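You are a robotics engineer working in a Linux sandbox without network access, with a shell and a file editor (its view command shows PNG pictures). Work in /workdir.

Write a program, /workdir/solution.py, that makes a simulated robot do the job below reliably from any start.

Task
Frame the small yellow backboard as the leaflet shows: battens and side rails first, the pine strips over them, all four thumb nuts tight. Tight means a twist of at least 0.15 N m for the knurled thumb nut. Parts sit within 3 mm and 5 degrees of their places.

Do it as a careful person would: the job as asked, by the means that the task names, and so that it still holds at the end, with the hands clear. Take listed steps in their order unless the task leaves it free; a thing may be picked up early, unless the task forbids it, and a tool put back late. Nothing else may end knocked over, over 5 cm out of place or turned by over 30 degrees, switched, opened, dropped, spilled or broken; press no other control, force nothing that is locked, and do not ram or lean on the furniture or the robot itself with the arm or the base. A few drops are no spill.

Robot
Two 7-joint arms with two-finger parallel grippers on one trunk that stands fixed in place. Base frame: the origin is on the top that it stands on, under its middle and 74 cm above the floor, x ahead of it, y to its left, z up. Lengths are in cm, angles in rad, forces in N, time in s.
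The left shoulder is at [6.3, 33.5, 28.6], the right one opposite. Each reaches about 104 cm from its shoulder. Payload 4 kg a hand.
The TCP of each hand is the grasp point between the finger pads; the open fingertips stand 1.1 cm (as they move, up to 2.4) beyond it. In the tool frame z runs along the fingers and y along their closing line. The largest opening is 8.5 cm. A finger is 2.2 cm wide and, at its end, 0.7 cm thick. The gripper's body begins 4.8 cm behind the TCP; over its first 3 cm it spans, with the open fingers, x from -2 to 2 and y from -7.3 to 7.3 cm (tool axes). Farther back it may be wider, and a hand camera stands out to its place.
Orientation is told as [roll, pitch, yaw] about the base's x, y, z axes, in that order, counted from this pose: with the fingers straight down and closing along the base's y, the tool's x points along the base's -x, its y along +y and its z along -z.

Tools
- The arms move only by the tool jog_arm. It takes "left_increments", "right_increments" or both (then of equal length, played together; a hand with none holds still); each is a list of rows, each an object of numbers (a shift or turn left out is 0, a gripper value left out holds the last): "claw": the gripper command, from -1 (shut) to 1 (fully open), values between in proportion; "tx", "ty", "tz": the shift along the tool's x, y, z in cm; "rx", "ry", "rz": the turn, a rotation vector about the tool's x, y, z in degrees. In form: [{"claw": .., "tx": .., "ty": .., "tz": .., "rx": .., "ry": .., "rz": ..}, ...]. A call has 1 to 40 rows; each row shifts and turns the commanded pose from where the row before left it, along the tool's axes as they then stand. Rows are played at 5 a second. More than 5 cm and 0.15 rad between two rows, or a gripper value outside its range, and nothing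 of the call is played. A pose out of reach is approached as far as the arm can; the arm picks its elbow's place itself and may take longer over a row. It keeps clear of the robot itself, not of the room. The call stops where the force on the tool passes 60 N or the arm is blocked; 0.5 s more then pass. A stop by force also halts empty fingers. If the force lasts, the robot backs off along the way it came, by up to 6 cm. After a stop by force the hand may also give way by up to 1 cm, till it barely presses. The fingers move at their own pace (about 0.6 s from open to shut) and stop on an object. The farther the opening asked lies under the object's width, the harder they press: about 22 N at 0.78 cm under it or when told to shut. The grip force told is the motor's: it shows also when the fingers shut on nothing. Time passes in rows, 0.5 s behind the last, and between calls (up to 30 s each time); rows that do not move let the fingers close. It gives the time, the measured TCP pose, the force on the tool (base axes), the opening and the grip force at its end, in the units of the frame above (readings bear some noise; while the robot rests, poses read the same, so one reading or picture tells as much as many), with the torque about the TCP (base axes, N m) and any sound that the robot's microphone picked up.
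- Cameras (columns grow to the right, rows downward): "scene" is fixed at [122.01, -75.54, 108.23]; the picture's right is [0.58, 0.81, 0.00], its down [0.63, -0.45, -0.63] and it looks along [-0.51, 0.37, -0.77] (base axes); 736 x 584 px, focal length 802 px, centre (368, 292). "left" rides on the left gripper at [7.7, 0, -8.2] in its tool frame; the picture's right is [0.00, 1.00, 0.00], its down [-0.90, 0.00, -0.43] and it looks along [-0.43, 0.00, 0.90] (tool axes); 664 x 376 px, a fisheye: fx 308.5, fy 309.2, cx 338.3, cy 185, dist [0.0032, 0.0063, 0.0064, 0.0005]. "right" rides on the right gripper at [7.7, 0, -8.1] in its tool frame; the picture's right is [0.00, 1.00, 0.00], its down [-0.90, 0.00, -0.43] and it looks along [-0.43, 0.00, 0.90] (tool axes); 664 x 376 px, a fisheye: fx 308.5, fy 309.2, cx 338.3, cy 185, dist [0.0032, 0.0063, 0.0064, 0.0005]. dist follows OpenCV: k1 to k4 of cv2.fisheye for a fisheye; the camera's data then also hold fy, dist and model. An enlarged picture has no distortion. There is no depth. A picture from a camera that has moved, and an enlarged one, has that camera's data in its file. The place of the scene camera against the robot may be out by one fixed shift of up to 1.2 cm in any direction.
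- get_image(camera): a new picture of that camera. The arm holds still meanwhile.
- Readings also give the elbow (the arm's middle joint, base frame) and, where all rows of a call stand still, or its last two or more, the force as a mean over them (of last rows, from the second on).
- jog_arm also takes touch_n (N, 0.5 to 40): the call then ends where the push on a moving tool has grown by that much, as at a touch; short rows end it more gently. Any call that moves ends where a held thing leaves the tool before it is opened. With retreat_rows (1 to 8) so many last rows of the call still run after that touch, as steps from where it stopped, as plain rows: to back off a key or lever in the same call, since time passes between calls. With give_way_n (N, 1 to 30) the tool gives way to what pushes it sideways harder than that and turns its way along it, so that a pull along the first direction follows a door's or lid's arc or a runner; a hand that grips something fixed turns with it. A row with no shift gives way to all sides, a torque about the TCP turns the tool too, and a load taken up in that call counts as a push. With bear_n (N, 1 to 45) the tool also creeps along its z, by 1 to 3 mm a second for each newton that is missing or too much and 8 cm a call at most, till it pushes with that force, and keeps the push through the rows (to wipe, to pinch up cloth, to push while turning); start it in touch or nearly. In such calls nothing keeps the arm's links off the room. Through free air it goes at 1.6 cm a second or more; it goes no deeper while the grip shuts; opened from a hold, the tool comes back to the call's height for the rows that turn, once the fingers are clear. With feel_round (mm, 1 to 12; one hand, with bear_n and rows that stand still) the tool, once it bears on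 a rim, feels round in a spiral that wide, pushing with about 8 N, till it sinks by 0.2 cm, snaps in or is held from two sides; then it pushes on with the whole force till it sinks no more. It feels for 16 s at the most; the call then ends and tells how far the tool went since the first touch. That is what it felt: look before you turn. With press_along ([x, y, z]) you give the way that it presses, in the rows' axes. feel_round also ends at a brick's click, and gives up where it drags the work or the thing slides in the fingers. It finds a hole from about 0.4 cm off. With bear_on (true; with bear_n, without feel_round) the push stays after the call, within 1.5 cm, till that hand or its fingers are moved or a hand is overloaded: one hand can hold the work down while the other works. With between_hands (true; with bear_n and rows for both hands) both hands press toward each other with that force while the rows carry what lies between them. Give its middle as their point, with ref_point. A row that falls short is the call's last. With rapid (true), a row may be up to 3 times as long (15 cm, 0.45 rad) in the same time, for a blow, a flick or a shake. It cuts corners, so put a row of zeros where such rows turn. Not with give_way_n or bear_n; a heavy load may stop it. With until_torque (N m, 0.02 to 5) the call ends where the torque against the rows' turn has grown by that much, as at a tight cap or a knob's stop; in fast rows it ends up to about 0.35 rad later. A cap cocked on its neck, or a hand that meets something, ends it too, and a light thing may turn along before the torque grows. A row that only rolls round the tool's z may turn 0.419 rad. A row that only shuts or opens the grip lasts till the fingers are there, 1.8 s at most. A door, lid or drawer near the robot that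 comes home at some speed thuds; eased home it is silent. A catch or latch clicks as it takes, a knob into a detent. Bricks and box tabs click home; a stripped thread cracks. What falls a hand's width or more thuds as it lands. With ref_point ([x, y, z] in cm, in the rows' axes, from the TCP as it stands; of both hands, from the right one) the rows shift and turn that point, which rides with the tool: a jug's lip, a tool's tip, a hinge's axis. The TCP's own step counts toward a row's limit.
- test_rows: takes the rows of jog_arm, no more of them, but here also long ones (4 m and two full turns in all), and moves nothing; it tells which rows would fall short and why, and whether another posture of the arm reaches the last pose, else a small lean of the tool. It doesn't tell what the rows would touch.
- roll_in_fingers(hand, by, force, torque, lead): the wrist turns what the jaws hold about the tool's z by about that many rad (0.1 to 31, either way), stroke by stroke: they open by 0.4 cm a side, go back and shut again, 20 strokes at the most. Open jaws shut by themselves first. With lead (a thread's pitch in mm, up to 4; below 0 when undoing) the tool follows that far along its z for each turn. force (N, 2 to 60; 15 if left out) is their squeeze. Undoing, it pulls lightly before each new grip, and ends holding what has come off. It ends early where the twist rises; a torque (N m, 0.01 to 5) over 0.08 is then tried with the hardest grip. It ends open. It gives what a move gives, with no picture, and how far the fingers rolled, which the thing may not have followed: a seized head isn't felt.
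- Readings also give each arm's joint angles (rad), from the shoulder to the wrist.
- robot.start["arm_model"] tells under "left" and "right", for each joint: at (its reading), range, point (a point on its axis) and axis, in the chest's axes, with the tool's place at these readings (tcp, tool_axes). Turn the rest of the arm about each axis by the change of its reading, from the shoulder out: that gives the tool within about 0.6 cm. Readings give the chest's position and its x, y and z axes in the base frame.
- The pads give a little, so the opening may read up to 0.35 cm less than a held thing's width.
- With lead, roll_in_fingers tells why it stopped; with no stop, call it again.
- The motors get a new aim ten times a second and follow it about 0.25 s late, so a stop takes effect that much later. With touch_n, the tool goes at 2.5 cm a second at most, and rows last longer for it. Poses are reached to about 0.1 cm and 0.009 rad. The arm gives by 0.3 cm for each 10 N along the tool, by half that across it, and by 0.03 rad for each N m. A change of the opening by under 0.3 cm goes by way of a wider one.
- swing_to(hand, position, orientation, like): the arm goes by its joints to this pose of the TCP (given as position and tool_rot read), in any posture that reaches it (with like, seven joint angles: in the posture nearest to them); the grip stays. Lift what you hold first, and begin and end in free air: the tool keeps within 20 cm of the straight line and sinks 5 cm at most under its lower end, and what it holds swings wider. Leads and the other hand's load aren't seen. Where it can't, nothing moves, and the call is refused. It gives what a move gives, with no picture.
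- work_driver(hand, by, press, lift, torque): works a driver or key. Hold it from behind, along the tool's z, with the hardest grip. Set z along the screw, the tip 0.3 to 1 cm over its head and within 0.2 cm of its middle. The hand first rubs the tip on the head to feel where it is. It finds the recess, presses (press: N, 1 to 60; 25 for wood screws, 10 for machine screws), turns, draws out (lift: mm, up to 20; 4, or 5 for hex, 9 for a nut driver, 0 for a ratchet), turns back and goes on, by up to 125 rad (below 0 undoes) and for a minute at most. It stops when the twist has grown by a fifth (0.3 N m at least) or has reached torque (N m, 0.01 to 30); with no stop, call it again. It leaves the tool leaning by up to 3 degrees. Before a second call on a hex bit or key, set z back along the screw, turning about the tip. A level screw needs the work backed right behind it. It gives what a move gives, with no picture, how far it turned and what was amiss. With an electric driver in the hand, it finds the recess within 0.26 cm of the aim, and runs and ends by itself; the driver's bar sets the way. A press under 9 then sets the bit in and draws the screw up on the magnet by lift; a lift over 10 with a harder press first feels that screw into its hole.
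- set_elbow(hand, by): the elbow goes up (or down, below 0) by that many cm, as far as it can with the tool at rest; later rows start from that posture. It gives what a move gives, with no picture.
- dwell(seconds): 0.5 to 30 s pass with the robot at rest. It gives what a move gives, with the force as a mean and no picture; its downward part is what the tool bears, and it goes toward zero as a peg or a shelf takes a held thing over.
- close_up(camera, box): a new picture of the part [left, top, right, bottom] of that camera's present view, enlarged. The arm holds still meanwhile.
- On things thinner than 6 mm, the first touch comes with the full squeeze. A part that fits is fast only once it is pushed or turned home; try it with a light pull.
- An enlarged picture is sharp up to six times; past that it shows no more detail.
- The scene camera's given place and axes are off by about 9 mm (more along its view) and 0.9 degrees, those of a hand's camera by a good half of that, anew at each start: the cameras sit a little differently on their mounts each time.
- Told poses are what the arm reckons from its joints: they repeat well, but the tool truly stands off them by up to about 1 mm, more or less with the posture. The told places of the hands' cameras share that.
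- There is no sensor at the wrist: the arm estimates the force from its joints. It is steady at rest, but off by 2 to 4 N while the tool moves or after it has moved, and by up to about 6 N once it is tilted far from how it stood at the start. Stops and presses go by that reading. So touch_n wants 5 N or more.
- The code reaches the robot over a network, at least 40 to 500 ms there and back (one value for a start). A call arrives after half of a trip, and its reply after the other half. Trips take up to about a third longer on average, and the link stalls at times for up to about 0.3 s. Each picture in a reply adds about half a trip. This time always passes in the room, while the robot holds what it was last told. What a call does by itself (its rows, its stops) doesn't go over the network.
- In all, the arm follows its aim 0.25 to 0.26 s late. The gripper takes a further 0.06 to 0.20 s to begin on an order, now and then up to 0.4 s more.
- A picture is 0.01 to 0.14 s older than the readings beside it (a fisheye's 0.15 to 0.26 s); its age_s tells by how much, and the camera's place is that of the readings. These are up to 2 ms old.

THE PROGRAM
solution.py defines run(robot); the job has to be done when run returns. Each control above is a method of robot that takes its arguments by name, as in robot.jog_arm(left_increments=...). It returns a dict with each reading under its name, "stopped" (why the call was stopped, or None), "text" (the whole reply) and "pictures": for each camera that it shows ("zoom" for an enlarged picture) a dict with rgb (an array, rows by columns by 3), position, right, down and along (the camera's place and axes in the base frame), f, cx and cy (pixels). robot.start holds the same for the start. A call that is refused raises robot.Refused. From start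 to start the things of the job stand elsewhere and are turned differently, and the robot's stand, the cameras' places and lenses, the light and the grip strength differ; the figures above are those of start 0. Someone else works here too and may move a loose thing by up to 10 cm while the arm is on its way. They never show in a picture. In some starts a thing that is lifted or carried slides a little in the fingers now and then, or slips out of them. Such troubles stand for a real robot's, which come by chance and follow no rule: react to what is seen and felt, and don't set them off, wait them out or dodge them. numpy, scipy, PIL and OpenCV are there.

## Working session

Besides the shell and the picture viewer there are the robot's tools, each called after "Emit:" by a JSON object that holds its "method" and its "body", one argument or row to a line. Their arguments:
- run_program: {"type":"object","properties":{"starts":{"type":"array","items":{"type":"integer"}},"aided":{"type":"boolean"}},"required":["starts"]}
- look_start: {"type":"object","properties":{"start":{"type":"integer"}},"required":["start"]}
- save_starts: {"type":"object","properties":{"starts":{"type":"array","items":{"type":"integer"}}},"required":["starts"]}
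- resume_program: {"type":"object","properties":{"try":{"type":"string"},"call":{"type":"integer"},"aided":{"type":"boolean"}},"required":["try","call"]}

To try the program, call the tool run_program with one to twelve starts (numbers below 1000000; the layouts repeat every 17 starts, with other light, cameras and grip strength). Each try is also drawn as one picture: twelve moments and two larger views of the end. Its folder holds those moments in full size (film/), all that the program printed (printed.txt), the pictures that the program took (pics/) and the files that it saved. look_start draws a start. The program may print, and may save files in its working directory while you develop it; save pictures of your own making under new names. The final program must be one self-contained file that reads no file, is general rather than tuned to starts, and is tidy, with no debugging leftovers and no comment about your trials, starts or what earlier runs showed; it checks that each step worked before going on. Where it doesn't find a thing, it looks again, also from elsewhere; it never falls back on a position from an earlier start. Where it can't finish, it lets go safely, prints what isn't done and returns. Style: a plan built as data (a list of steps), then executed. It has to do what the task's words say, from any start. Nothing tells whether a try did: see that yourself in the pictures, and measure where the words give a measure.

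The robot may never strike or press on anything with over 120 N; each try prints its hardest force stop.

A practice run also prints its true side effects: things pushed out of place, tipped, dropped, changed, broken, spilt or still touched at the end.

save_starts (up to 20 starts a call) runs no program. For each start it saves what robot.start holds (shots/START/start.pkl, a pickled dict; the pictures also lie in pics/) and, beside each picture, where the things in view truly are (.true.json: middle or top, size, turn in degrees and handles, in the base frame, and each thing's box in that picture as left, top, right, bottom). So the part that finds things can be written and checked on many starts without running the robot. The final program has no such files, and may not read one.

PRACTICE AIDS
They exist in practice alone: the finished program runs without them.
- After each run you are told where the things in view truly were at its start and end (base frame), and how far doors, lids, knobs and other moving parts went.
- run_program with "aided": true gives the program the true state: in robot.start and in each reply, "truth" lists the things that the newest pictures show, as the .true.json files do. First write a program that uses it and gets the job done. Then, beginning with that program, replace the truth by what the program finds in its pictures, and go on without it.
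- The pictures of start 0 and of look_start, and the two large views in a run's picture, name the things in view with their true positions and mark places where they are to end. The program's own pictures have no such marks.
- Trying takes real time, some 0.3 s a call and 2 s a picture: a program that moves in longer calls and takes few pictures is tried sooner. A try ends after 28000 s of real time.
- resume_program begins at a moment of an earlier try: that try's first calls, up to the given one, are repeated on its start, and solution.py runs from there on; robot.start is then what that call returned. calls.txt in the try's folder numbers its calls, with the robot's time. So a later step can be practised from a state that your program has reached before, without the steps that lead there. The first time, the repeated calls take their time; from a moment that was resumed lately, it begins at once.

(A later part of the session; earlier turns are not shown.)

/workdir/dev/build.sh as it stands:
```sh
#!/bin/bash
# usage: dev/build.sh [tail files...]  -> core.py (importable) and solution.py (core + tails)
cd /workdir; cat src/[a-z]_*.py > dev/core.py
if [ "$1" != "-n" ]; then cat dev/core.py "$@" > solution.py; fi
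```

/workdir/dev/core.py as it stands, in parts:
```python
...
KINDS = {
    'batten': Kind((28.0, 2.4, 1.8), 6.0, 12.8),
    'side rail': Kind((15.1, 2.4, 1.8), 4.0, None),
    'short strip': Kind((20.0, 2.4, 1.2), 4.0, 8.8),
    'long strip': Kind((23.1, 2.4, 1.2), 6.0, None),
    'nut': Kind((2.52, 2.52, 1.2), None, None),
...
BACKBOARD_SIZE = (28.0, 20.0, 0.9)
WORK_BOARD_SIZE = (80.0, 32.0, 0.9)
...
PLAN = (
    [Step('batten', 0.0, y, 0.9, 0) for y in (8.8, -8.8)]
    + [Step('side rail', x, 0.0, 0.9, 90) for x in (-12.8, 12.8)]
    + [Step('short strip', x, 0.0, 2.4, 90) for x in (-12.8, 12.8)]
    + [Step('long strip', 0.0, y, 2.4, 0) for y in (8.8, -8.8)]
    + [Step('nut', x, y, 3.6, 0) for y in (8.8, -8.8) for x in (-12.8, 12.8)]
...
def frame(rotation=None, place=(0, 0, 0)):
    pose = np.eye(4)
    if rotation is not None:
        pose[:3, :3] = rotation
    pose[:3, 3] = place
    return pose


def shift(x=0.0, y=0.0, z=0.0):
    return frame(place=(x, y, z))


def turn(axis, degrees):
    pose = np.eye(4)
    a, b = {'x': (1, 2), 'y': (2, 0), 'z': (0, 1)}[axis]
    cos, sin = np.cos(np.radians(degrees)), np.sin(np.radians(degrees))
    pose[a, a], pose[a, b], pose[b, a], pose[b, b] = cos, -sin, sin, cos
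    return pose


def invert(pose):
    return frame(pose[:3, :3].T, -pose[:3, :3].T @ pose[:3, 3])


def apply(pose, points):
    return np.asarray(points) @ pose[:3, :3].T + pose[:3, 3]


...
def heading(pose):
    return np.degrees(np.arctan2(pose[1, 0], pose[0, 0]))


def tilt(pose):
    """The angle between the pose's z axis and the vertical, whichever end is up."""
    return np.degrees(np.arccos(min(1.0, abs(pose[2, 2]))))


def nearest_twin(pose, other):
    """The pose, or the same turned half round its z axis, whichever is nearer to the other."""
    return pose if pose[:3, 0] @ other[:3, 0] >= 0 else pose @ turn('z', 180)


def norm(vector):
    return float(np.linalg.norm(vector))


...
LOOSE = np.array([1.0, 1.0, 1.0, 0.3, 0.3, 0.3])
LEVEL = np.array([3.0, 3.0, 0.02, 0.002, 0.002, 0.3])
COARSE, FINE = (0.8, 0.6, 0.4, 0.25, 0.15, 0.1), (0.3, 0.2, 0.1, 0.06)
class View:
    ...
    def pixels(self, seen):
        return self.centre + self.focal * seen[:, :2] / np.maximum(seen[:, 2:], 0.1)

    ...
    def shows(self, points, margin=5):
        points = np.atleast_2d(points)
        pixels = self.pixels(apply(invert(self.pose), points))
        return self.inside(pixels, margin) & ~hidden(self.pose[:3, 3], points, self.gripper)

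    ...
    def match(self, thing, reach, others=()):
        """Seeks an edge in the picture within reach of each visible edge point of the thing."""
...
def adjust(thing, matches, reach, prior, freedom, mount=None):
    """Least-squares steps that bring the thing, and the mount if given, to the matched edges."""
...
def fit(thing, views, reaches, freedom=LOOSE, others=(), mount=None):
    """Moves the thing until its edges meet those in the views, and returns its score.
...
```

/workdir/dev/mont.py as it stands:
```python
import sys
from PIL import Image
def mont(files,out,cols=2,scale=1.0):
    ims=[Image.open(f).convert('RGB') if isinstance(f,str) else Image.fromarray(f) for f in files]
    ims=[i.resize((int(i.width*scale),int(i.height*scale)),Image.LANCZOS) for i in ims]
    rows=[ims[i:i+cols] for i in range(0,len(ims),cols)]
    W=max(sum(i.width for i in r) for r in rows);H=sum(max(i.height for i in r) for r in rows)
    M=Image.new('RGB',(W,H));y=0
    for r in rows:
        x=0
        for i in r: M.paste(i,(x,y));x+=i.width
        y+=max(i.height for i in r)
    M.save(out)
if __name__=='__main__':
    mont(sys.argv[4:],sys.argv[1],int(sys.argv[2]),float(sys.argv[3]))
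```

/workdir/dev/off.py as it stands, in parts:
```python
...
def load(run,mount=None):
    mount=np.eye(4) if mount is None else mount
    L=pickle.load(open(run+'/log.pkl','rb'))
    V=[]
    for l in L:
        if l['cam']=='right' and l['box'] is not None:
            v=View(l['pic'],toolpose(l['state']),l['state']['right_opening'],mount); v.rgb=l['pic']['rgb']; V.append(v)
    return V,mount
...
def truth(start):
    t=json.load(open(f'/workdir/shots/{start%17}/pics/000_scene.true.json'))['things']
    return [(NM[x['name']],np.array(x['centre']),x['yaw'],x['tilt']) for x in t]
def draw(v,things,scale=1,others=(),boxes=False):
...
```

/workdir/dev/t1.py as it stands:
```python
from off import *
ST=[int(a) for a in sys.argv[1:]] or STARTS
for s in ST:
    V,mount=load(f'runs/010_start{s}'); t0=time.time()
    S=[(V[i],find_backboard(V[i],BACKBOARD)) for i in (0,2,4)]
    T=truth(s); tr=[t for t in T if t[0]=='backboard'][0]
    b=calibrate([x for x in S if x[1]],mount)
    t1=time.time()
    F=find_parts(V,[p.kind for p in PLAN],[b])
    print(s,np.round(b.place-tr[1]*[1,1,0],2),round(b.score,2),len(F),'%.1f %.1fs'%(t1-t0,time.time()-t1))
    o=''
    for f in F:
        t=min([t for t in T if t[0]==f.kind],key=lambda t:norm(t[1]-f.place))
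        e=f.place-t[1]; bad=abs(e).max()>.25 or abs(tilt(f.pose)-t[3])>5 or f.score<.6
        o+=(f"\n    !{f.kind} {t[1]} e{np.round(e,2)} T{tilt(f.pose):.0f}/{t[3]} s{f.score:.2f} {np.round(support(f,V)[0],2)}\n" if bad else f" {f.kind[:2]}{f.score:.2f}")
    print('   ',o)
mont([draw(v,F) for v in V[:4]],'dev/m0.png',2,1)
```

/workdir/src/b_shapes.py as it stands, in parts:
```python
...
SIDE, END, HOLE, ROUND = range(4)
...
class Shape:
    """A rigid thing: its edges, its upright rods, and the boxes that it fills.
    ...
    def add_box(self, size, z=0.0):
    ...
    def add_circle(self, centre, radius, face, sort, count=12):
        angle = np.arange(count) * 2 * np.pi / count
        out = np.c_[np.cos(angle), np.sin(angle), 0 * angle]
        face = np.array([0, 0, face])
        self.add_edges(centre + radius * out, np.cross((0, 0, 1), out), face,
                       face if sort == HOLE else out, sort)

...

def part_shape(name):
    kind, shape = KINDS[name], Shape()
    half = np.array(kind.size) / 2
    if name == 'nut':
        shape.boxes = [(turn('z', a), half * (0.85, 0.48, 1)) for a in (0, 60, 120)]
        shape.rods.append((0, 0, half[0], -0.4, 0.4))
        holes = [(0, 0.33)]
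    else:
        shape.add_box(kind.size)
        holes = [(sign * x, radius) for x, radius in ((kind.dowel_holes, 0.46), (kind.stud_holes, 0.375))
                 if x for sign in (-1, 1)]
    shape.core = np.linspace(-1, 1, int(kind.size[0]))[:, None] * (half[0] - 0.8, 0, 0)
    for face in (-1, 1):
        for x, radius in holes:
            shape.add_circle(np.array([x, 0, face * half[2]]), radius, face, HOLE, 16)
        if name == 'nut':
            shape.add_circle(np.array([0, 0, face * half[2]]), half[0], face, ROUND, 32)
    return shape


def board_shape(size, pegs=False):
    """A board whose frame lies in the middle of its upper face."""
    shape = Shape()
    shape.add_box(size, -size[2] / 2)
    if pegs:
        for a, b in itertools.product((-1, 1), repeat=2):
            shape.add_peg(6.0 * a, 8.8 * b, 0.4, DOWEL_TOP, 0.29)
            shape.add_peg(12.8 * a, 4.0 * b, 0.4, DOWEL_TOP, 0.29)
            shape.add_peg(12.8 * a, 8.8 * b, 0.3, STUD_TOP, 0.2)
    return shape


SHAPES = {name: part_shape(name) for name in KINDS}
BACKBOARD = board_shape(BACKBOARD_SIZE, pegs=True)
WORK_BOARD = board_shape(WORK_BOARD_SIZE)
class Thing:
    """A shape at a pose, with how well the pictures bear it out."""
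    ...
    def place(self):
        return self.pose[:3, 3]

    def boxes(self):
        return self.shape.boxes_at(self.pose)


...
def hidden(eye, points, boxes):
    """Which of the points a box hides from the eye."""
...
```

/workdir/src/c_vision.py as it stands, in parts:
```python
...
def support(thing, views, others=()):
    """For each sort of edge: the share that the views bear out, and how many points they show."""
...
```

View /workdir/dev/m0.png

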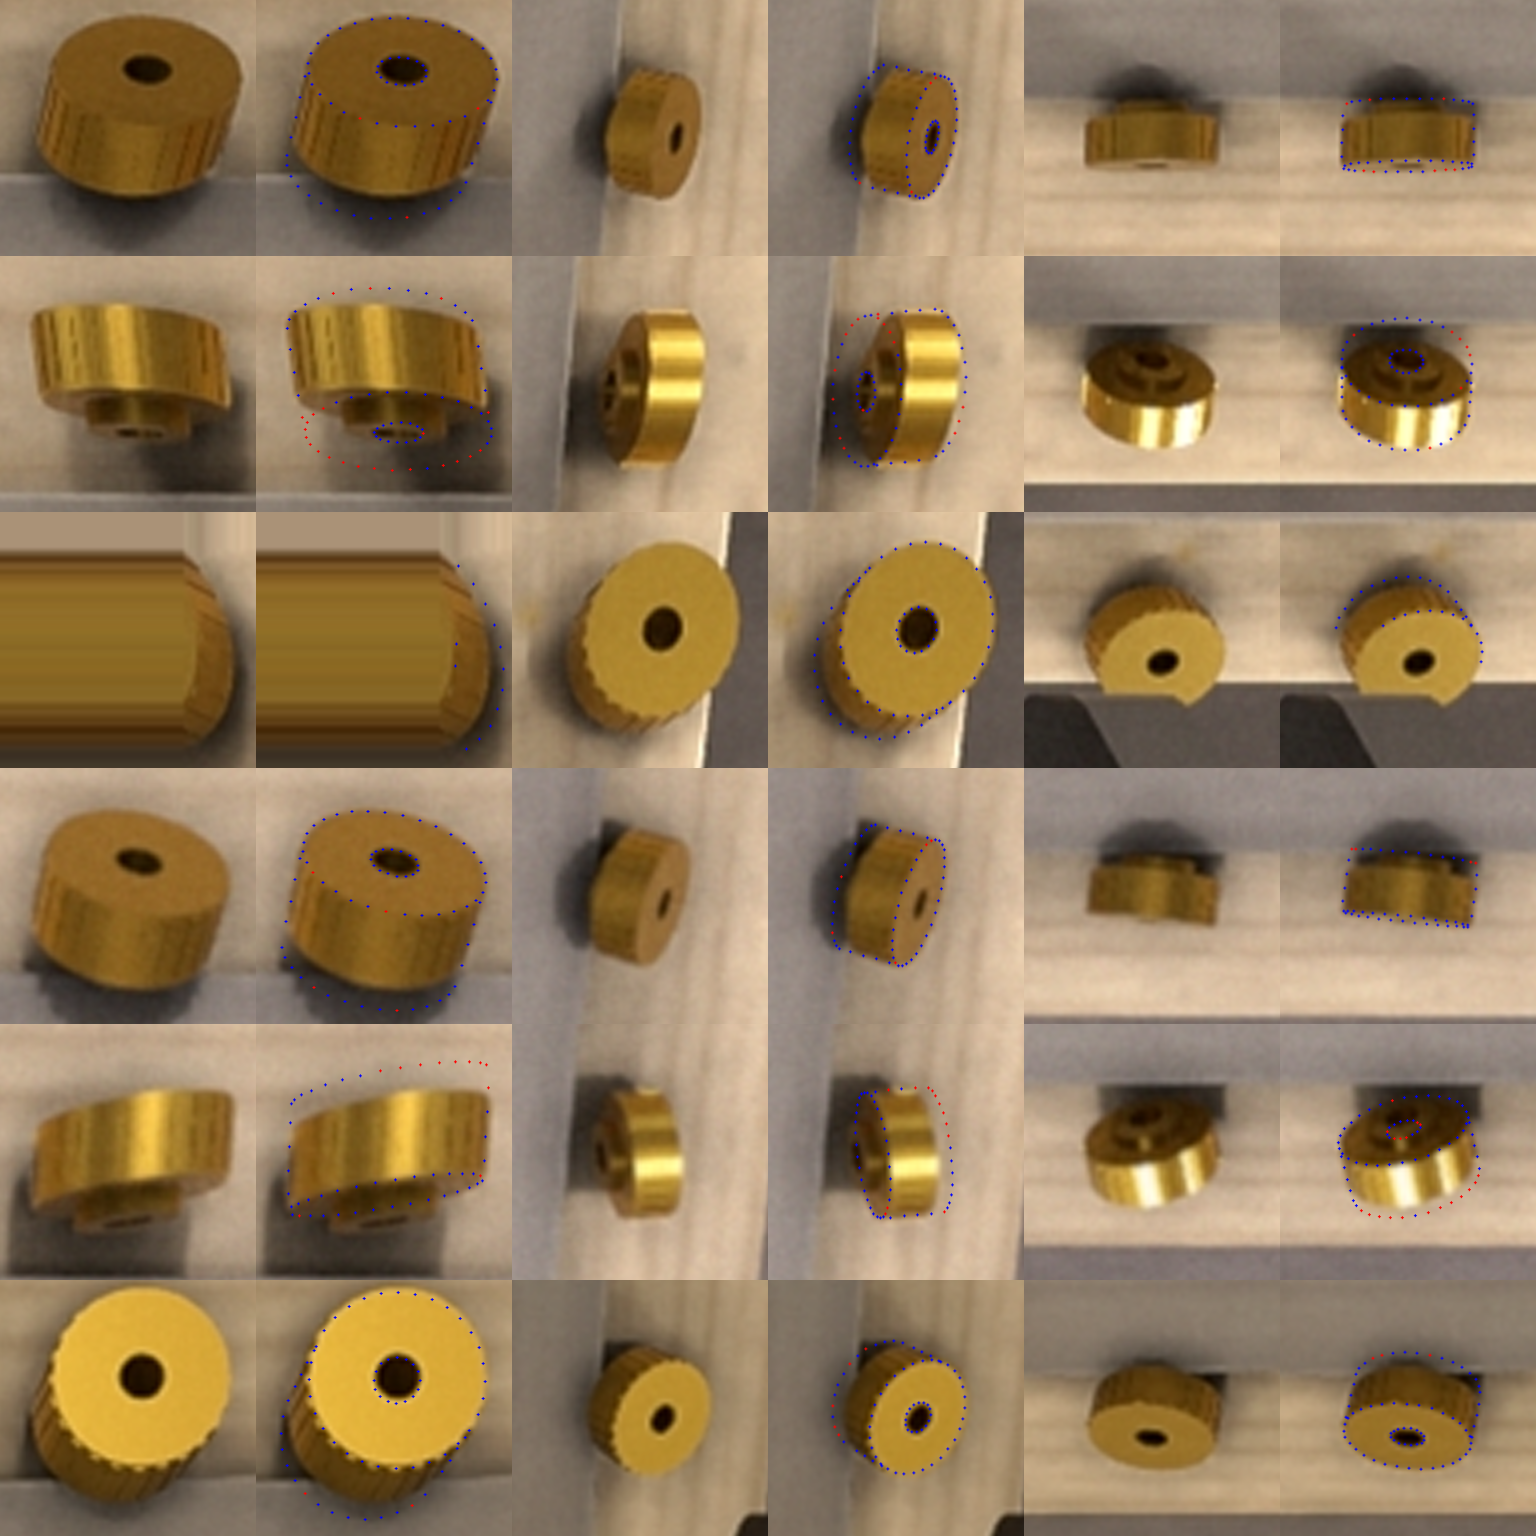

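```bash
cd /workdir
python3 - <<'E'
s=open('src/b_shapes.py').read()
a=s.index('def part_shape('); b=s.index('def board_shape(')
s=s[:a]+'''def bar_shape(kind):
    shape = Shape()
    shape.add_box(kind.size)
    shape.core = np.linspace(-0.45, 0.45, 15)[:, None] * (kind.size[0], 0, 0)
    for x, radius in ((kind.dowel_holes, 0.46), (kind.stud_holes, 0.375)):
        for sign, face in itertools.product((-1, 1), repeat=2) if x else ():
            shape.add_circle(np.array([sign * x, 0, face * kind.size[2] / 2]), radius, face, HOLE, 16)
    return shape


def nut_shape(radius=1.25, collar=0.68, step=-0.25):
    """A knurled disc on a collar."""
    shape = Shape()
    for r, low, high in ((radius, step, 0.6), (collar, -0.6, step)):
        half = np.array([0.92 * r, 0.39 * r, (high - low) / 2])
        shape.boxes += [(shift(z=(low + high) / 2) @ turn('z', angle), half) for angle in (0, 45, 90, 135)]
        shape.rods.append((0, 0, r, low + 0.12, high - 0.12))
        shape.add_circle(np.array([0, 0, low]), r, -1, ROUND, int(24 * r))
    shape.add_circle(np.array([0, 0, 0.6]), radius, 1, ROUND, 40)
    for face in (-1, 1):
        shape.add_circle(np.array([0, 0, 0.6 * face]), 0.33, face, HOLE, 16)
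    return shape


'''+s[b:]
s=s.replace("SHAPES = {name: part_shape(name) for name in KINDS}","SHAPES = {name: nut_shape() if name == 'nut' else bar_shape(kind) for name, kind in KINDS.items()}")
open('src/b_shapes.py','w').write(s)
E
cat > src/d_find.py <<'E'

# ---------------------------------------------------------------- finding things

CORNER, EXTENT, CELL = np.array([-8.0, -42.0]), (126, 48), 0.1     # the part of the table that is searched
FOUND, SURE = 0.5, 0.75
FACE = WORK_BOARD_SIZE[2] + BACKBOARD_SIZE[2]


def ring(image, radius):
    """The image read at ten places round each of its pixels."""
    angles = np.arange(10) * np.pi / 5
    return [np.roll(image, (round(radius / CELL * np.cos(a)), round(radius / CELL * np.sin(a))), (0, 1))
            for a in angles]


def peaks(image, least, radius, most):
    """Value, column and row of the highest local maxima."""
    rows, columns = np.nonzero((image >= least) & (image == cv2.dilate(image, np.ones((2 * radius + 1,) * 2))))
    return sorted(zip(image[rows, columns], columns, rows), reverse=True)[:most]


class Chart:
    """A view redrawn from straight above, as if all that it shows lay at one height."""

    def __init__(self, view, height):
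        self.view, self.height = view, height
        size = (round(EXTENT[0] / CELL), round(EXTENT[1] / CELL))
        cells = np.stack(np.meshgrid(np.arange(EXTENT[0]), np.arange(EXTENT[1])), -1).reshape(-1, 2)
        shown = view.shows(np.c_[CORNER + cells + 0.5, np.full(len(cells), height)])
        self.shown = cv2.resize(shown.reshape(EXTENT[::-1]).astype(np.float32), size)
        lens = np.array([[view.focal, 0, view.centre[0]], [0, view.focal, view.centre[1]], [0, 0, 1]])
        plane = np.array([[CELL, 0, CORNER[0]], [0, CELL, CORNER[1]], [0, 0, height], [0, 0, 1]])
        self.tone = cv2.warpPerspective(view.tone, lens @ invert(view.pose)[:3] @ plane, size,
                                        flags=cv2.INTER_LINEAR | cv2.WARP_INVERSE_MAP,
                                        borderMode=cv2.BORDER_REPLICATE)
        grey = cv2.GaussianBlur(cv2.transform(self.tone, np.full((1, 3), 1 / 3)), (0, 0), 1.2)
        self.holes = (np.min(ring(grey, 0.8), axis=0) - grey) * self.shown

    def point(self, spot, height):
        """Where the sight line through a spot of the chart is at this height."""
        eye = self.view.pose[:3, 3]
        ray = np.r_[spot, self.height] - eye
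        return eye + ray * (height - eye[2]) / ray[2]

    def lines(self):
        """At half the resolution: edge strength, its two parts by doubled angle, and dark holes."""
        smooth = cv2.GaussianBlur(self.tone, (0, 0), 1.0)
        dx, dy = (cv2.Sobel(smooth, -1, *order, scale=0.25) for order in ((1, 0), (0, 1)))
        thin = cv2.Canny((1000 * dx).astype(np.int16), (1000 * dy).astype(np.int16), 15, 25, L2gradient=True)
        xx, yy, xy = (cv2.transform(product, np.ones((1, 3))) for product in (dx * dx, dy * dy, dx * dy))
        gain = 4.5 * self.shown * (thin > 0) / (xx + yy + 0.08 ** 2)
        maps = cv2.GaussianBlur(cv2.merge([gain * (xx + yy), gain * (xx - yy), gain * 2 * xy]), (0, 0), 1.8)
        holes = cv2.dilate(np.clip(self.holes / 0.25, 0, 1), np.ones((5, 5)))
        return np.dstack([maps, holes])[::2, ::2]

    def nut_spots(self):
        """Small brass-coloured patches, and dark holes in anything yellowish or bright."""
        yellow = cv2.GaussianBlur(self.tone[..., 1] - self.tone[..., 2], (0, 0), 5)
        patches = (yellow - np.sort(ring(yellow, 2.3), axis=0)[-3]) * self.shown
        bright = cv2.GaussianBlur(self.tone[..., 1], (0, 0), 5) > np.log(225)
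        holes = self.holes * ((yellow > 0.35) | bright)
        return [(is_hole, CORNER + CELL * np.array(spot[1:]))
                for is_hole, spots in ((True, peaks(holes, 0.2, 8, 30)), (False, peaks(patches, 0.12, 12, 10)))
                for spot in spots]


def rectangles(lines, templates, most):
    """For each (length, width, hole offsets): the best few (score, middle, heading) in the lines."""
    cell = 2 * CELL
    left, top, width, height = cv2.boundingRect((lines[..., 0] > 0.1).astype(np.uint8))
    half = np.array([width, height]) / 2 + 10
    found = [[] for _ in templates]
    for angle in np.arange(0, 180, 1.5):
        axes = turn('z', angle)[:2, :2]
        size = (2 * np.abs(axes.T) @ half).astype(int)
        back = np.c_[axes, (left + width / 2, top + height / 2) - axes @ size / 2]
        strength, cos, sin, holes = cv2.split(
            cv2.warpAffine(lines, back, tuple(size), flags=cv2.INTER_LINEAR | cv2.WARP_INVERSE_MAP))
        aligned = cv2.addWeighted(cos, 2.5 * np.cos(np.radians(2 * angle)), sin, 2.5 * np.sin(np.radians(2 * angle)), 0)
        sides, ends = (np.clip(part - 1.5 * strength, 0, 1) for part in (-aligned, aligned))
        best = cv2.blur(sides, (70, 1)).max(axis=1)
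        for hits, (length, breadth, offsets) in zip(found, templates):
            gap, reach = round(breadth / cell), round(length / 2 / cell)
            rows = np.nonzero(best[gap:] * best[:-gap] > 0.2)[0]
            if len(rows) == 0:
                continue
            first, second = (cv2.blur(sides[rows + step], (2 * reach + 1, 1)) for step in (0, gap))
            end = np.mean([ends[rows + round(share * gap)] for share in np.linspace(0.15, 0.85, 7)], axis=0)
            end = cv2.dilate(end, np.ones((1, 3)))
            terms = [np.sqrt(np.abs(first * second))] * 2 + [(np.roll(end, reach, 1) + np.roll(end, -reach, 1)) / 2]
            if offsets:
                terms.append(np.mean([np.roll(holes[rows + gap // 2], round(x / cell), 1) for x in offsets], axis=0))
            hits += [(score, CORNER + cell * (back @ (x, rows[y] + gap / 2, 1)), angle)
                     for score, x, y in peaks(np.mean(terms, axis=0), 0.4, 1, 3 * most)]
    return [distinct(hits, most) for hits in found]


def distinct(hits, most):
    kept = []
    for hit in sorted(hits, key=lambda hit: -hit[0]):
        if len(kept) < most and all(norm(hit[1] - other[1]) > 1.0 for other in kept):
            kept.append(hit)
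    return kept


def find_backboard(view, shape):
    best = Thing('backboard', shape, np.eye(4))
    for height in (FACE,) if shape is BACKBOARD else (FACE, FACE + 1.8, FACE + 3.0):
        chart = Chart(view, height)
        for _, middle, angle in rectangles(chart.lines(), [(*BACKBOARD_SIZE[:2], ())], 3)[0]:
            board = Thing('backboard', shape, shift(*chart.point(middle, height)[:2], FACE) @ turn('z', angle))
            if fit(board, [view], COARSE, np.array([2, 2, 0.7, 0.015, 0.015, 0.2])) > best.score:
                best = board
    return best if best.score > FOUND else None


def calibrate(sightings, mount):
    """Fits the camera's mount so that all sightings of the backboard agree, and returns the board."""
    first = sightings[0][1]
    prior = shift(*first.place[:2], FACE) @ turn('z', heading(first.pose))
    board, matches = Thing('backboard', BACKBOARD, prior), []
    for view, seen in sightings:
        seen.pose = nearest_twin(seen.pose, prior)
        matches.append((view, view.match(seen, 0.15)))
    for reach in (2.0, 0.5):
        adjust(board, matches, reach, prior, LEVEL, mount)
    fit(board, [view for view, _ in sightings], FINE, LEVEL, mount=mount)
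    return board


def find_work_board(views, others):
    lines = np.array([Chart(view, WORK_BOARD_SIZE[2]).lines() for view in views])
    strongest = lines[..., 0].argmax(axis=0)[None, ..., None]
    lines = np.take_along_axis(lines, strongest, axis=0)[0]
    best = Thing('work board', WORK_BOARD, np.eye(4))
    for _, middle, angle in rectangles(lines, [(*WORK_BOARD_SIZE[:2], ())], 3)[0]:
        board = Thing('work board', WORK_BOARD, shift(*middle, WORK_BOARD_SIZE[2]) @ turn('z', angle))
        if fit(board, views, COARSE, LEVEL, others) > best.score:
            best = board
    return best if best.score > 0.6 * FOUND else None


def bar_guesses(chart, kinds):
    """Scored bars that lie flat or on their sides wherever the chart has such a rectangle."""
    templates, cases = [], []
    for name in kinds:
        kind = KINDS[name]
        length, width, height = kind.size
        offsets = [sign * x for x in (kind.dowel_holes, kind.stud_holes) if x for sign in (-1, 1)]
        templates += [(length, width, offsets), (length, height, ())]
        cases += [(name, height, 0), (name, width, 90)]
    for (name, height, roll), hits in zip(cases, rectangles(chart.lines(), templates, 6)):
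        for score, middle, angle in hits:
            top = frame(place=chart.point(middle, WORK_BOARD_SIZE[2] + height - 0.3))
            pose = top @ shift(z=-height / 2) @ turn('z', angle) @ turn('x', roll)
            yield Thing(name, SHAPES[name], pose, score - roll / 600)


def best_nut(chart, spot, is_hole, views, others):
    """The nut that fits best at a spot of a chart: flat either way up, leaning, or on its rim."""
    stances = [(0, 0), (180, 0)] + [(lean, angle) for lean in (45, 90) for angle in range(0, 360, 45)]
    freedom, tries = np.array([0.7, 0.7, 0.7, 0.3, 0.3, 0.01]), []
    for lean, angle in stances:
        stance = turn('z', angle) @ turn('x', lean)
        face = 0.6 * is_hole * stance[:3, 2] * np.sign(stance[:3, 2] @ (chart.view.pose[:3, 3] - (*spot, 0)))
        nut = Thing('nut', SHAPES['nut'], frame(place=chart.point(spot, 1.3 + face[2]) - face) @ stance)
        fit(nut, [chart.view], COARSE[2:5], freedom, others)
        tries.append(nut)
        if nut.score > SURE and lean == 0:
            break
    tries = sorted(tries, key=lambda nut: -nut.score)[:4]
    for nut in tries:
        fit(nut, views, COARSE[1:], freedom, others)
    return max(tries, key=lambda nut: nut.score)


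def covered(points, view, boxes):
    """Whether the view shows most of the points in front of, in or behind the boxes."""
    eye = view.pose[:3, 3]
    floor = eye + (points - eye) * (eye[2] / (eye[2] - points[:, 2:]))
    return bool(boxes) and hidden(eye, floor, boxes).mean() > 0.45


def find_parts(views, wanted, known, backboard):
    """Finds the wanted kinds of parts, each as often as it is listed, apart from the known ones."""
    charts = [Chart(view, 2.3) for view in views]
    taken = [box for part in known for box in part.boxes()] + backboard.boxes()[1:]
    wanted, found = list(wanted), []

    def is_new(part, view):
        return part.kind in wanted and not covered(apply(part.pose, part.shape.core), view, taken)

    def take(candidates, least):
        for part, view in sorted(candidates, key=lambda pair: -pair[0].score):
            if part.score > least and part not in found and is_new(part, view):
                wanted.remove(part.kind)
                found.append(part)
                taken.extend(part.boxes())

    kinds, bars = sorted(set(wanted) - {'nut'}), []
    guesses = [(bar, chart.view) for chart in charts if kinds for bar in bar_guesses(chart, kinds)]
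    for bar, view in sorted(guesses, key=lambda pair: -pair[0].score):
        if is_new(bar, view) and fit(bar, [view], COARSE[1:], LOOSE, taken) > 0.6 * FOUND:
            fit(bar, views, COARSE[2:], LOOSE, taken)
            bars.append((bar, view))
            take(bars[-1:], SURE if tilt(bar.pose) < 30 else 1)
    take(bars, FOUND)
    nuts = []
    spots = [(is_hole, spot, chart) for chart in charts if 'nut' in wanted for is_hole, spot in chart.nut_spots()]
    for is_hole, spot, chart in sorted(spots, key=lambda entry: entry[0]):
        if 'nut' in wanted and not covered(chart.point(spot, 1.3)[None], chart.view, taken):
            nuts.append((best_nut(chart, spot, is_hole, views, taken), chart.view))
            take(nuts[-1:], SURE)
    take(nuts, FOUND)
    return found
E
dev/build.sh -n
python3 - <<'E'
s=open('/workdir/dev/t1.py').read()
s=s.replace("F=find_parts(V,[p.kind for p in PLAN],[b])","F=find_parts(V,[p.kind for p in PLAN],[],b); t2=time.time(); w=find_work_board(V,b.boxes()+[x for f in F for x in f.boxes()])")
s=s.replace("'%.1f %.1fs'%(t1-t0,time.time()-t1))","'%.1f %.1f %.1fs'%(t1-t0,t2-t1,time.time()-t2),w and (np.round(w.place,1),round(heading(w.pose),1),round(w.score,2)))")
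s=s.replace("bad=abs(e).max()>.25 or abs(tilt(f.pose)-t[3])>5 or f.score<.6","bad=abs(e).max()>.35 or abs(tilt(f.pose)-t[3])>8 or f.score<.65 or (f.kind=='nut' and f.pose[2,2]<-.3)").replace("print('   ',o)","print('   ',o.replace('\\n\\n','\\n').rstrip())")
open('/workdir/dev/t1.py','w').write(s)
E
python3 dev/t1.py
```

```text
17 [ 0.01 -0.02  1.79] 0.83 12 2.4 3.5 1.3s (array([ 73.3, -17. ,   0.9]), np.float64(-0.0), 0.66)
     sh0.92 ba0.89 sh0.93 ba0.89 lo0.85 si0.76 lo0.84 si0.81 nu0.83 nu0.88
    !nut [ 58.9 -35.2   0.6] e[ 0.06 -0.12  0.08] T10/0 s0.79 [0.   0.   0.7  0.85]
    !nut [ 27.2 -30.5   1.5] e[-0.09 -0.13 -0.05] T12/0 s0.82 [0.   0.   0.74 0.86]
19 [ 0.05 -0.08  1.8 ] 0.82 12 1.5 3.3 1.3s (array([ 73.4, -17. ,   0.9]), np.float64(0.1), 0.64)
     ba0.90 sh0.91 sh0.93 ba0.88 lo0.88 si0.81 si0.80
    !long strip [ 10.4 -15.2   1.2] e[ 0.2   1.26 -1.54] T76/90 s0.50 [0.78 0.3  0.   0.  ]
    !nut [ 61.3 -30.5   1.5] e[ 0.14 -0.11  0.1 ] T9/0 s0.83 [0.   0.   0.74 0.88]
 nu0.84 nu0.78 nu0.76
20 [-0.05 -0.1   1.8 ] 0.85 12 1.4 4.9 1.6s (array([ 73.3, -17.1,   0.9]), np.float64(-0.0), 0.71)
     sh0.97 ba0.91 ba0.96 lo0.97 sh0.93 lo0.95 si0.80 si0.85 nu0.92 nu0.88 nu0.91 nu0.89
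21 [ 0.05 -0.03  1.79] 0.82 12 1.5 3.0 1.2s (array([ 73.3, -17.1,   0.9]), np.float64(-0.1), 0.67)
     ba0.82 ba0.87 lo0.89 sh0.94 sh0.87 lo0.89 si0.81 si0.75 nu0.82 nu0.88 nu0.79 nu0.85
22 [-0.13  0.01  1.8 ] 0.84 12 1.4 3.6 1.5s (array([ 73.1, -17. ,   0.9]), np.float64(-0.0), 0.72)
     ba0.87 lo0.96 sh0.96 ba0.93 si0.90 sh0.95 si0.78
    !long strip [ 10.7 -14.9   1.2] e[0.9  0.21 1.01] T86/15 s0.55 [0.72 0.66 0.32 0.  ]
 nu0.89 nu0.89 nu0.87 nu0.88
24 [0.08 0.1  1.81] 0.83 12 2.1 5.5 1.4s (array([ 73.5, -16.9,   0.9]), np.float64(-0.2), 0.65)
     ba0.84 ba0.78 sh0.95 sh0.86 lo0.90 si0.85 lo0.90 si0.75 nu0.86 nu0.86 nu0.87 nu0.80
26 [ 0.06 -0.02  1.79] 0.85 11 1.7 6.8 1.4s (array([ 73.3, -17.2,   0.9]), np.float64(-0.4), 0.65)
     sh0.97 ba0.82 sh0.96 lo0.87 si0.76 ba0.73
    !side rail [ 76.8 -23.1   1.8] e[-0.05  0.05  0.12] T1/0 s0.60 [0.69 0.4  0.71 0.  ]
 nu0.86 nu0.80 nu0.85
    !nut [ 27.7 -29.    1.5] e[-0.1  -0.18 -0.16] T11/0 s0.71 [0.   0.   0.68 0.71]
28 [ 0.05 -0.08  1.8 ] 0.84 12 1.4 5.6 1.7s (array([ 73.4, -17. ,   0.9]), np.float64(0.3), 0.64)
     ba0.83 sh0.96 lo0.97 lo0.93 ba0.77 sh0.97
    !side rail [ 27.5 -17.    1.8] e[ 0.12 -0.17  0.57] T5/0 s0.82 [0.83 0.67 0.92 0.  ]
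 si0.66 nu0.91 nu0.89 nu0.89
    !nut [ 11.3 -18.    1.1] e[ 0.22  0.37 -0.14] T85/45 s0.64 [0.   0.   0.74 0.53]
29 [-0.03 -0.05  1.8 ] 0.88 12 2.0 3.2 1.5s (array([ 73.3, -17. ,   0.9]), np.float64(0.2), 0.68)
     sh0.98 ba0.95 ba0.90 lo0.93 lo0.96 sh0.90 si0.82 si0.79 nu0.90 nu0.89 nu0.88 nu0.91
30 [ 0.04 -0.16  1.78] 0.83 12 1.9 6.1 1.6s (array([ 73.3, -17.4,   0.9]), np.float64(-0.5), 0.71)
     lo0.98 sh0.98 si0.82 sh0.95
    !side rail [ 74.8 -10.1   1.8] e[ 0.05 -0.39  0.03] T1/0 s0.78 [0.92 0.66 0.71 0.  ]
 lo0.90
    !batten [ 70.4 -35.2   0.9] e[-0.13 -0.36  0.05] T0/0 s0.82 [0.78 0.73 0.88 0.  ]
 ba0.73 nu0.90 nu0.78
    !nut [ 22.2 -29.8   1.5] e[-0.58 -0.44 -0.71] T30/0 s0.88 [0.   0.   0.93 0.8 ]
    !nut [ 73.6 -21.    1.5] e[-0.08 -0.35  0.11] T0/0 s0.75 [0.   0.   0.72 0.73]
31 [0.01 0.08 1.8 ] 0.83 12 1.6 5.0 1.6s (array([ 73.3, -17.5,   0.9]), np.float64(0.1), 0.69)
     ba0.92 lo0.94 sh0.92 ba0.93 lo0.88 sh0.85 si0.83 si0.74 nu0.89 nu0.83 nu0.90 nu0.89
32 [-0.03 -0.07  1.8 ] 0.84 12 2.3 4.8 2.1s (array([ 53. , -17.1,   0.9]), np.float64(1.8), 0.71)
     lo0.94 sh0.97 sh0.90 ba0.88 ba0.91 lo0.89 si0.85
    !side rail [ 77.5 -16.3   1.8] e[-0.16 -0.06 -0.04] T9/0 s0.71 [0.72 0.55 0.81 0.  ]
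 nu0.88 nu0.86 nu0.89 nu0.90
```

```bash
cd /workdir; cat > dev/t2.py <<'E'
from off import *
ims=[]
for s in (19,22,26):
    V,mount=load(f'runs/010_start{s}')
    S=[(V[i],find_backboard(V[i],BACKBOARD)) for i in (0,2,4)]
    b=calibrate([x for x in S if x[1]],mount)
    t=min([t for t in truth(s) if t[0]=='long strip'],key=lambda t:t[1][0])
    v=V[1]; c=Chart(v,2.3)
    for g in bar_guesses(c,['long strip']):
        if g.place[0]<14:
            o=f'{s} {np.round(g.place,1)} {heading(g.pose):.0f} T{tilt(g.pose):.0f} {g.score:.2f}'; fit(g,[v],COARSE[1:]); print(o,'->',np.round(g.place,1),round(tilt(g.pose)),round(g.score,2))
    best=None
    for sg in (-1,1):
        n=Thing('l',SHAPES['long strip'],frame(place=t[1])@turn('z',t[2])@turn('x',sg*t[3])); fit(n,[v],FINE)
        if best is None or n.score>best.score: best=n
    print('  truth',t,np.round(best.place,2),tilt(best.pose),best.score,support(best,[v]))
    for im in (cv2.resize(v.rgb,None,fx=2,fy=2,interpolation=cv2.INTER_CUBIC),draw(v,[best],2)):
        u=v.pixels(apply(invert(v.pose),[t[1]]))[0]
        ims.append(cv2.getRectSubPix(im,(700,200),(float(u[0]*2),float(u[1]*2))))
mont(ims,'dev/m0.png',2,1)
E
python3 dev/t2.py
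```

```text
19 [ 12.  -14.9   1.8] 90 T90 0.42 -> [ 11.  -15.1   0.5] 75 0.43
19 [ 12.  -11.9   1.8] 90 T90 0.39 -> [ 11.  -12.1   0.6] 76 0.36
19 [ 12.  -13.3   1.8] 90 T90 0.35 -> [ 11.  -13.7   0.5] 76 0.46
19 [ 12.  -10.5   1.8] 90 T90 0.32 -> [ 11.1 -10.7   0.7] 76 0.4
19 [ 12.1 -24.8   1.8] 92 T90 0.32 -> [ 11.3 -24.8   0.7] 74 0.32
  truth ('long strip', array([ 10.4, -15.2,   1.2]), -89.0, 90) [ 10.37 -15.3    1.01] 88.92229742897888 0.8103070925478033 (array([0.86322562, 0.7547332 , 0.75754422, 0.        ]), array([114.,  14.,  32.,   0.]))
22 [ 12.6 -14.5   1.8] 94 T90 0.34 -> [ 12.3 -14.5   0.8] 81 0.21
22 [ 12.3 -11.7   1.8] 94 T90 0.32 -> [ 11.9 -11.5   1. ] 90 0.19
22 [ 11.4 -14.8   1.8] 94 T90 0.31 -> [ 11.6 -14.7   2.1] 86 0.59
22 [ 12.7 -16.3   1.8] 94 T90 0.31 -> [ 12.6 -16.4   1. ] 79 0.26
  truth ('long strip', array([ 10.7, -14.9,   1.2]), -84.0, 15) [ 10.58 -14.89   1.16] 14.149096382662279 0.8284647887551501 (array([0.73973444, 0.76427503, 0.93431546, 0.        ]), array([114.,  14.,  32.,   0.]))
  truth ('long strip', array([ 11.3, -14.9,   1.3]), -100.0, 14) [ 11.24 -14.78   1.24] 14.582404112392824 0.7607870078717568 (array([0.56243445, 0.79347178, 0.90939367, 0.        ]), array([114.,  14.,  32.,   0.]))
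```

View /workdir/dev/m0.png

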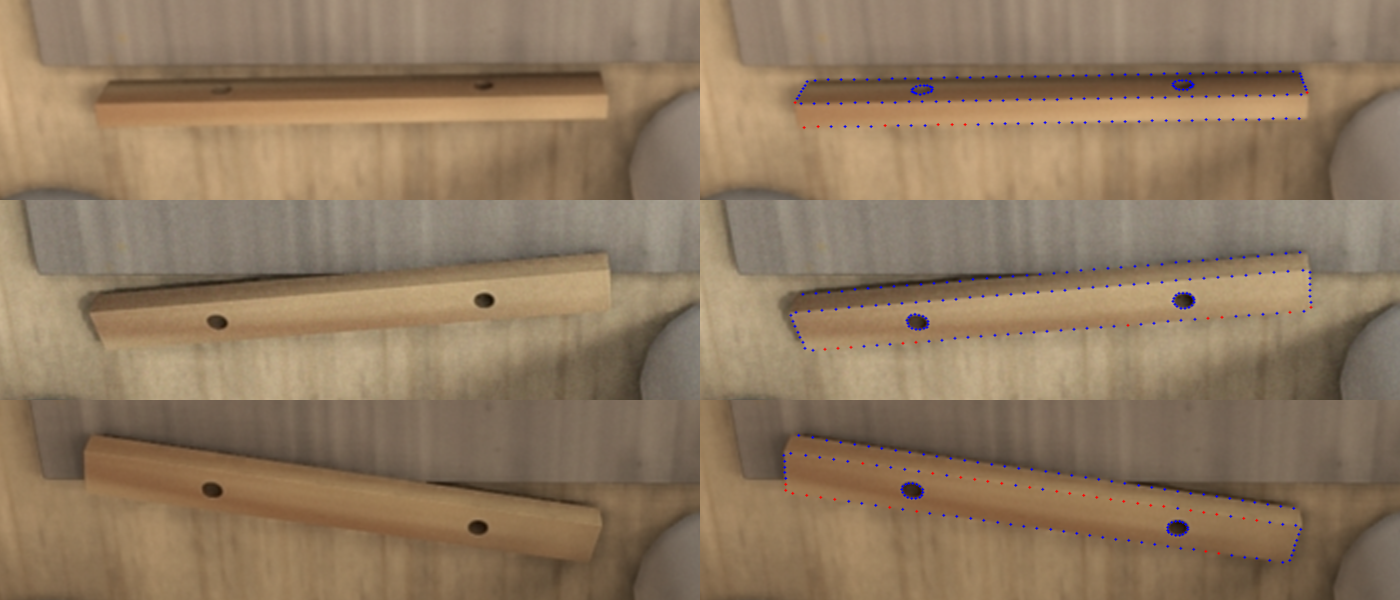

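```bash
cd /workdir; python3 - <<'E'
s=open('src/d_find.py').read()
a=s.index('def find_work_board('); b=s.index('def best_nut(')
s=s[:a]+'''def find_work_board(views, others):
    """The rectangle of the work board's size that is greyest within its rim."""
    charts = [Chart(view, WORK_BOARD_SIZE[2]) for view in views]
    lines = np.array([chart.lines() for chart in charts])
    lines = np.take_along_axis(lines, lines[..., 0].argmax(axis=0)[None, ..., None], axis=0)[0]
    warmth = sum((chart.tone[..., 0] - chart.tone[..., 2]) * chart.shown for chart in charts)
    warmth /= sum(chart.shown for chart in charts) + 1e-6
    rim = np.linspace(-1, 1, 20)[:, None] * (0, WORK_BOARD_SIZE[1] / 2, 0)

    def contrast(pose):
        inner, outer = (
            cv2.remap(warmth, np.float32([(apply(pose, rim + (end * (WORK_BOARD_SIZE[0] / 2 + step), 0, 0))[:, :2]
                                           - CORNER) / CELL for end in (-1, 1)]), None, cv2.INTER_LINEAR)
            for step in (-0.8, 0.8))
        return np.median(outer - inner, axis=1).min()

    poses = [shift(*middle, WORK_BOARD_SIZE[2]) @ turn('z', angle) @ shift(x)
             for _, middle, angle in rectangles(lines, [(*WORK_BOARD_SIZE[:2], ())], 2)[0]
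             for x in np.arange(-30, 30, 0.5)]
    boards = [Thing('work board', WORK_BOARD, pose) for pose in sorted(poses, key=contrast)[-3:]]
    boards = [board for board in boards if fit(board, views, COARSE, LEVEL, others) > 0.6 * FOUND]
    return max(boards, key=lambda board: board.score, default=None)


Guess = namedtuple('Guess', 'score kind chart middle heading roll')


def outline_guesses(chart, kinds):
    """Bars that lie flat or on their sides, wherever the chart has such a rectangle."""
    templates, cases = [], []
    for name in kinds:
        kind = KINDS[name]
        length, width, height = kind.size
        offsets = [sign * x for x in (kind.dowel_holes, kind.stud_holes) if x for sign in (-1, 1)]
        templates += [(length, width, offsets), (length, height, ())]
        cases += [(name, 0), (name, 90)]
    return [Guess(score - roll / 600, name, chart, middle, angle, roll)
            for (name, roll), hits in zip(cases, rectangles(chart.lines(), templates, 6))
            for score, middle, angle in hits]


def hole_guesses(chart, kinds, taken):
    """Bars wherever two dark spots outside the taken boxes lie as far apart as their dowel holes."""
    spots = [(value, CORNER + CELL * np.array(spot)) for value, *spot in peaks(chart.holes, 0.1, 8, 50)]
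    spots = [(value, spot) for value, spot in spots if not covered(chart.point(spot, 1.3)[None], chart.view, taken)]
    return [Guess(0.3 + min(first, second), name, chart, (a + b) / 2, np.degrees(np.arctan2(*(b - a)[::-1])), 0)
            for (first, a), (second, b) in itertools.combinations(spots, 2) for name in kinds
            if abs(norm(b - a) / (2 * KINDS[name].dowel_holes) - 1.01) < 0.07]


def guessed_bar(guess, roll, aside=0.0):
    """The bar, rolled so far, whose upper face has its middle where the guess has it."""
    _, width, height = KINDS[guess.kind].size
    stance = turn('z', guess.heading) @ shift(y=aside) @ turn('x', roll)
    face = stance[:3, 1] * width / 2 if roll == 90 else stance[:3, 2] * height / 2
    middle = guess.chart.point(guess.middle, 0.5 + 2 * face[2]) - face
    return Thing(guess.kind, SHAPES[guess.kind], frame(place=middle) @ stance)


def best_bar(guess, thorough, views, others):
    stances = [(guess.roll, 0)]
    if thorough:
        stances = [(roll, 0) for roll in (0, -25, 25, -60, 60)] + [(90, y) for y in (-1.4, -0.7, 0, 0.7, 1.4)]
    tries = [guessed_bar(guess, roll, aside) for roll, aside in stances]
    for bar in tries:
        fit(bar, [guess.chart.view], COARSE[:5], LOOSE, others)
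    bar = max(tries, key=lambda bar: bar.score)
    if bar.score > 0.6 * FOUND:
        fit(bar, views, COARSE[2:], LOOSE, others)
    return bar


'''+s[b:]
a=s.index("    kinds, bars = sorted(");b=s.index("    nuts = []")
s=s[:a]+'''    def kinds():
        return sorted(set(wanted) - {'nut'})

    bars, guesses = [], [guess for chart in charts if kinds() for guess in outline_guesses(chart, kinds())]
    for thorough in (False, True):
        if thorough:
            guesses += [guess for chart in charts if kinds() for guess in hole_guesses(chart, kinds(), taken)]
        tried = 0
        for guess in sorted(guesses, key=lambda guess: -guess.score):
            if tried < 30 and is_new(guessed_bar(guess, guess.roll), guess.chart.view):
                bar = best_bar(guess, thorough, views, taken)
                bars.append((bar, guess.chart.view))
                tried += bar.score < SURE
                take(bars[-1:], SURE if thorough or tilt(bar.pose) < 30 else 1)
    take(bars, FOUND)
'''+s[b:]
s=s.replace("(xx + yy + 0.08 ** 2)","(xx + yy + 0.065 ** 2)")
open('src/d_find.py','w').write(s)
E
dev/build.sh -n; sed -i 's/round(heading(w.pose),1),round(w.score,2)/float(round(heading(w.pose),1)),round(w.score,2)/; s/np.round(w.place,1)/np.round(w.place,1).tolist()/' dev/t1.py; python3 dev/t1.py
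```

```text
17 [ 0.01 -0.02  1.79] 0.83 12 2.3 4.9 2.1s ([51.9, -17.0, 0.9], -0.0, 0.64)
     sh0.92 ba0.89 sh0.93 ba0.89 si0.76 lo0.85 si0.81 lo0.84 nu0.83 nu0.88
    !nut [ 58.9 -35.2   0.6] e[ 0.06 -0.13  0.09] T11/0 s0.79 [0.   0.   0.69 0.86]
    !nut [ 27.2 -30.5   1.5] e[-0.09 -0.14 -0.06] T13/0 s0.81 [0.   0.   0.73 0.86]
19 [ 0.05 -0.08  1.8 ] 0.82 12 2.3 7.5 2.1s ([52.2, -17.1, 0.9], 0.1, 0.63)
     ba0.90 sh0.91 sh0.93 ba0.88 lo0.88 si0.81 si0.80 lo0.81
    !nut [ 61.3 -30.5   1.5] e[ 0.14 -0.11  0.1 ] T9/0 s0.83 [0.   0.   0.74 0.88]
 nu0.84 nu0.78 nu0.76
20 [-0.05 -0.1   1.8 ] 0.85 12 2.3 7.1 2.2s ([51.9, -17.1, 0.9], -0.1, 0.69)
     sh0.97 ba0.91 ba0.96 lo0.97 sh0.93 lo0.94 si0.80 si0.85 nu0.92 nu0.88 nu0.91 nu0.89
21 [ 0.05 -0.03  1.79] 0.82 12 2.0 4.4 2.0s ([52.0, -17.1, 0.9], -0.1, 0.67)
     ba0.84 ba0.89 lo0.89 sh0.94 sh0.88 lo0.89 si0.79 si0.76 nu0.83 nu0.88 nu0.81 nu0.85
22 [-0.13  0.01  1.8 ] 0.84 12 2.1 9.3 1.9s ([51.7, -17.0, 0.9], 0.0, 0.65)
     ba0.88 lo0.94 sh0.97 ba0.94 si0.90 si0.78 sh0.95 lo0.74 nu0.89 nu0.89 nu0.89 nu0.87
24 [0.08 0.1  1.81] 0.83 12 2.2 6.7 2.3s ([52.0, -16.9, 0.9], -0.2, 0.62)
     ba0.84 ba0.78 sh0.95 si0.84 lo0.90 sh0.85 si0.76 lo0.90 nu0.86 nu0.86 nu0.87 nu0.80
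26 [ 0.06 -0.02  1.79] 0.85 12 2.7 13.7 2.2s ([51.9, -17.0, 0.9], -0.2, 0.64)
     sh0.97 ba0.82 sh0.96 lo0.87 si0.76 lo0.76 ba0.73
    !side rail [ 76.8 -23.1   1.8] e[0.   0.07 0.18] T2/0 s0.60 [0.81 0.34 0.72 0.  ]
 nu0.86 nu0.80 nu0.85
    !nut [ 27.7 -29.    1.5] e[-0.1  -0.18 -0.16] T11/0 s0.71 [0.   0.   0.68 0.71]
28 [ 0.05 -0.08  1.8 ] 0.84 12 3.5 12.7 1.6s ([52.0, -17.1, 0.9], 0.2, 0.6)
     ba0.83 sh0.96 lo0.93 lo0.97 ba0.77 sh0.97
    !side rail [ 27.5 -17.    1.8] e[ 0.12 -0.17  0.56] T5/0 s0.82 [0.83 0.67 0.93 0.  ]
 si0.68 nu0.91 nu0.89 nu0.89
    !nut [ 11.3 -18.    1.1] e[ 0.22  0.37 -0.14] T85/45 s0.64 [0.   0.   0.74 0.53]
29 [-0.03 -0.05  1.8 ] 0.88 12 1.5 3.7 1.8s ([51.9, -17.1, 0.9], 0.2, 0.67)
     sh0.97 ba0.95 ba0.90 lo0.93 lo0.96 si0.82 sh0.90 si0.79 nu0.90 nu0.89 nu0.88 nu0.91
30 [ 0.04 -0.16  1.78] 0.83 12 2.4 11.4 2.0s ([52.0, -17.2, 0.9], -0.5, 0.71)
     lo0.98 sh0.98 si0.82 sh0.95
    !side rail [ 74.8 -10.1   1.8] e[ 0.05 -0.39  0.02] T1/0 s0.78 [0.92 0.67 0.73 0.  ]
 lo0.90
    !batten [ 70.4 -35.2   0.9] e[-0.13 -0.36  0.05] T0/0 s0.81 [0.77 0.72 0.89 0.  ]
 ba0.73 nu0.90 nu0.78
    !nut [ 22.2 -29.8   1.5] e[-0.58 -0.44 -0.71] T30/0 s0.88 [0.   0.   0.93 0.8 ]
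    !nut [ 73.6 -21.    1.5] e[-0.08 -0.35  0.11] T0/0 s0.75 [0.   0.   0.72 0.73]
31 [0.01 0.08 1.8 ] 0.83 12 2.0 6.7 1.9s ([53.4, -17.5, 0.9], -0.0, 0.6)
     ba0.92 lo0.94 sh0.93 ba0.94 lo0.88 sh0.86 si0.84
    !side rail [ 78.  -17.7   1.8] e[-0.25  0.1  -0.16] T12/0 s0.77 [0.73 0.62 0.91 0.  ]
 nu0.89 nu0.83 nu0.90 nu0.89
32 [-0.04 -0.07  1.8 ] 0.84 12 2.2 9.1 1.9s ([53.0, -17.1, 0.9], 1.8, 0.71)
     lo0.94 sh0.97 sh0.90 ba0.87 lo0.89 ba0.90 si0.84
    !side rail [ 77.5 -16.3   1.8] e[-0.15 -0.06  0.02] T8/0 s0.71 [0.68 0.59 0.82 0.  ]
 nu0.87 nu0.85 nu0.90 nu0.91
```

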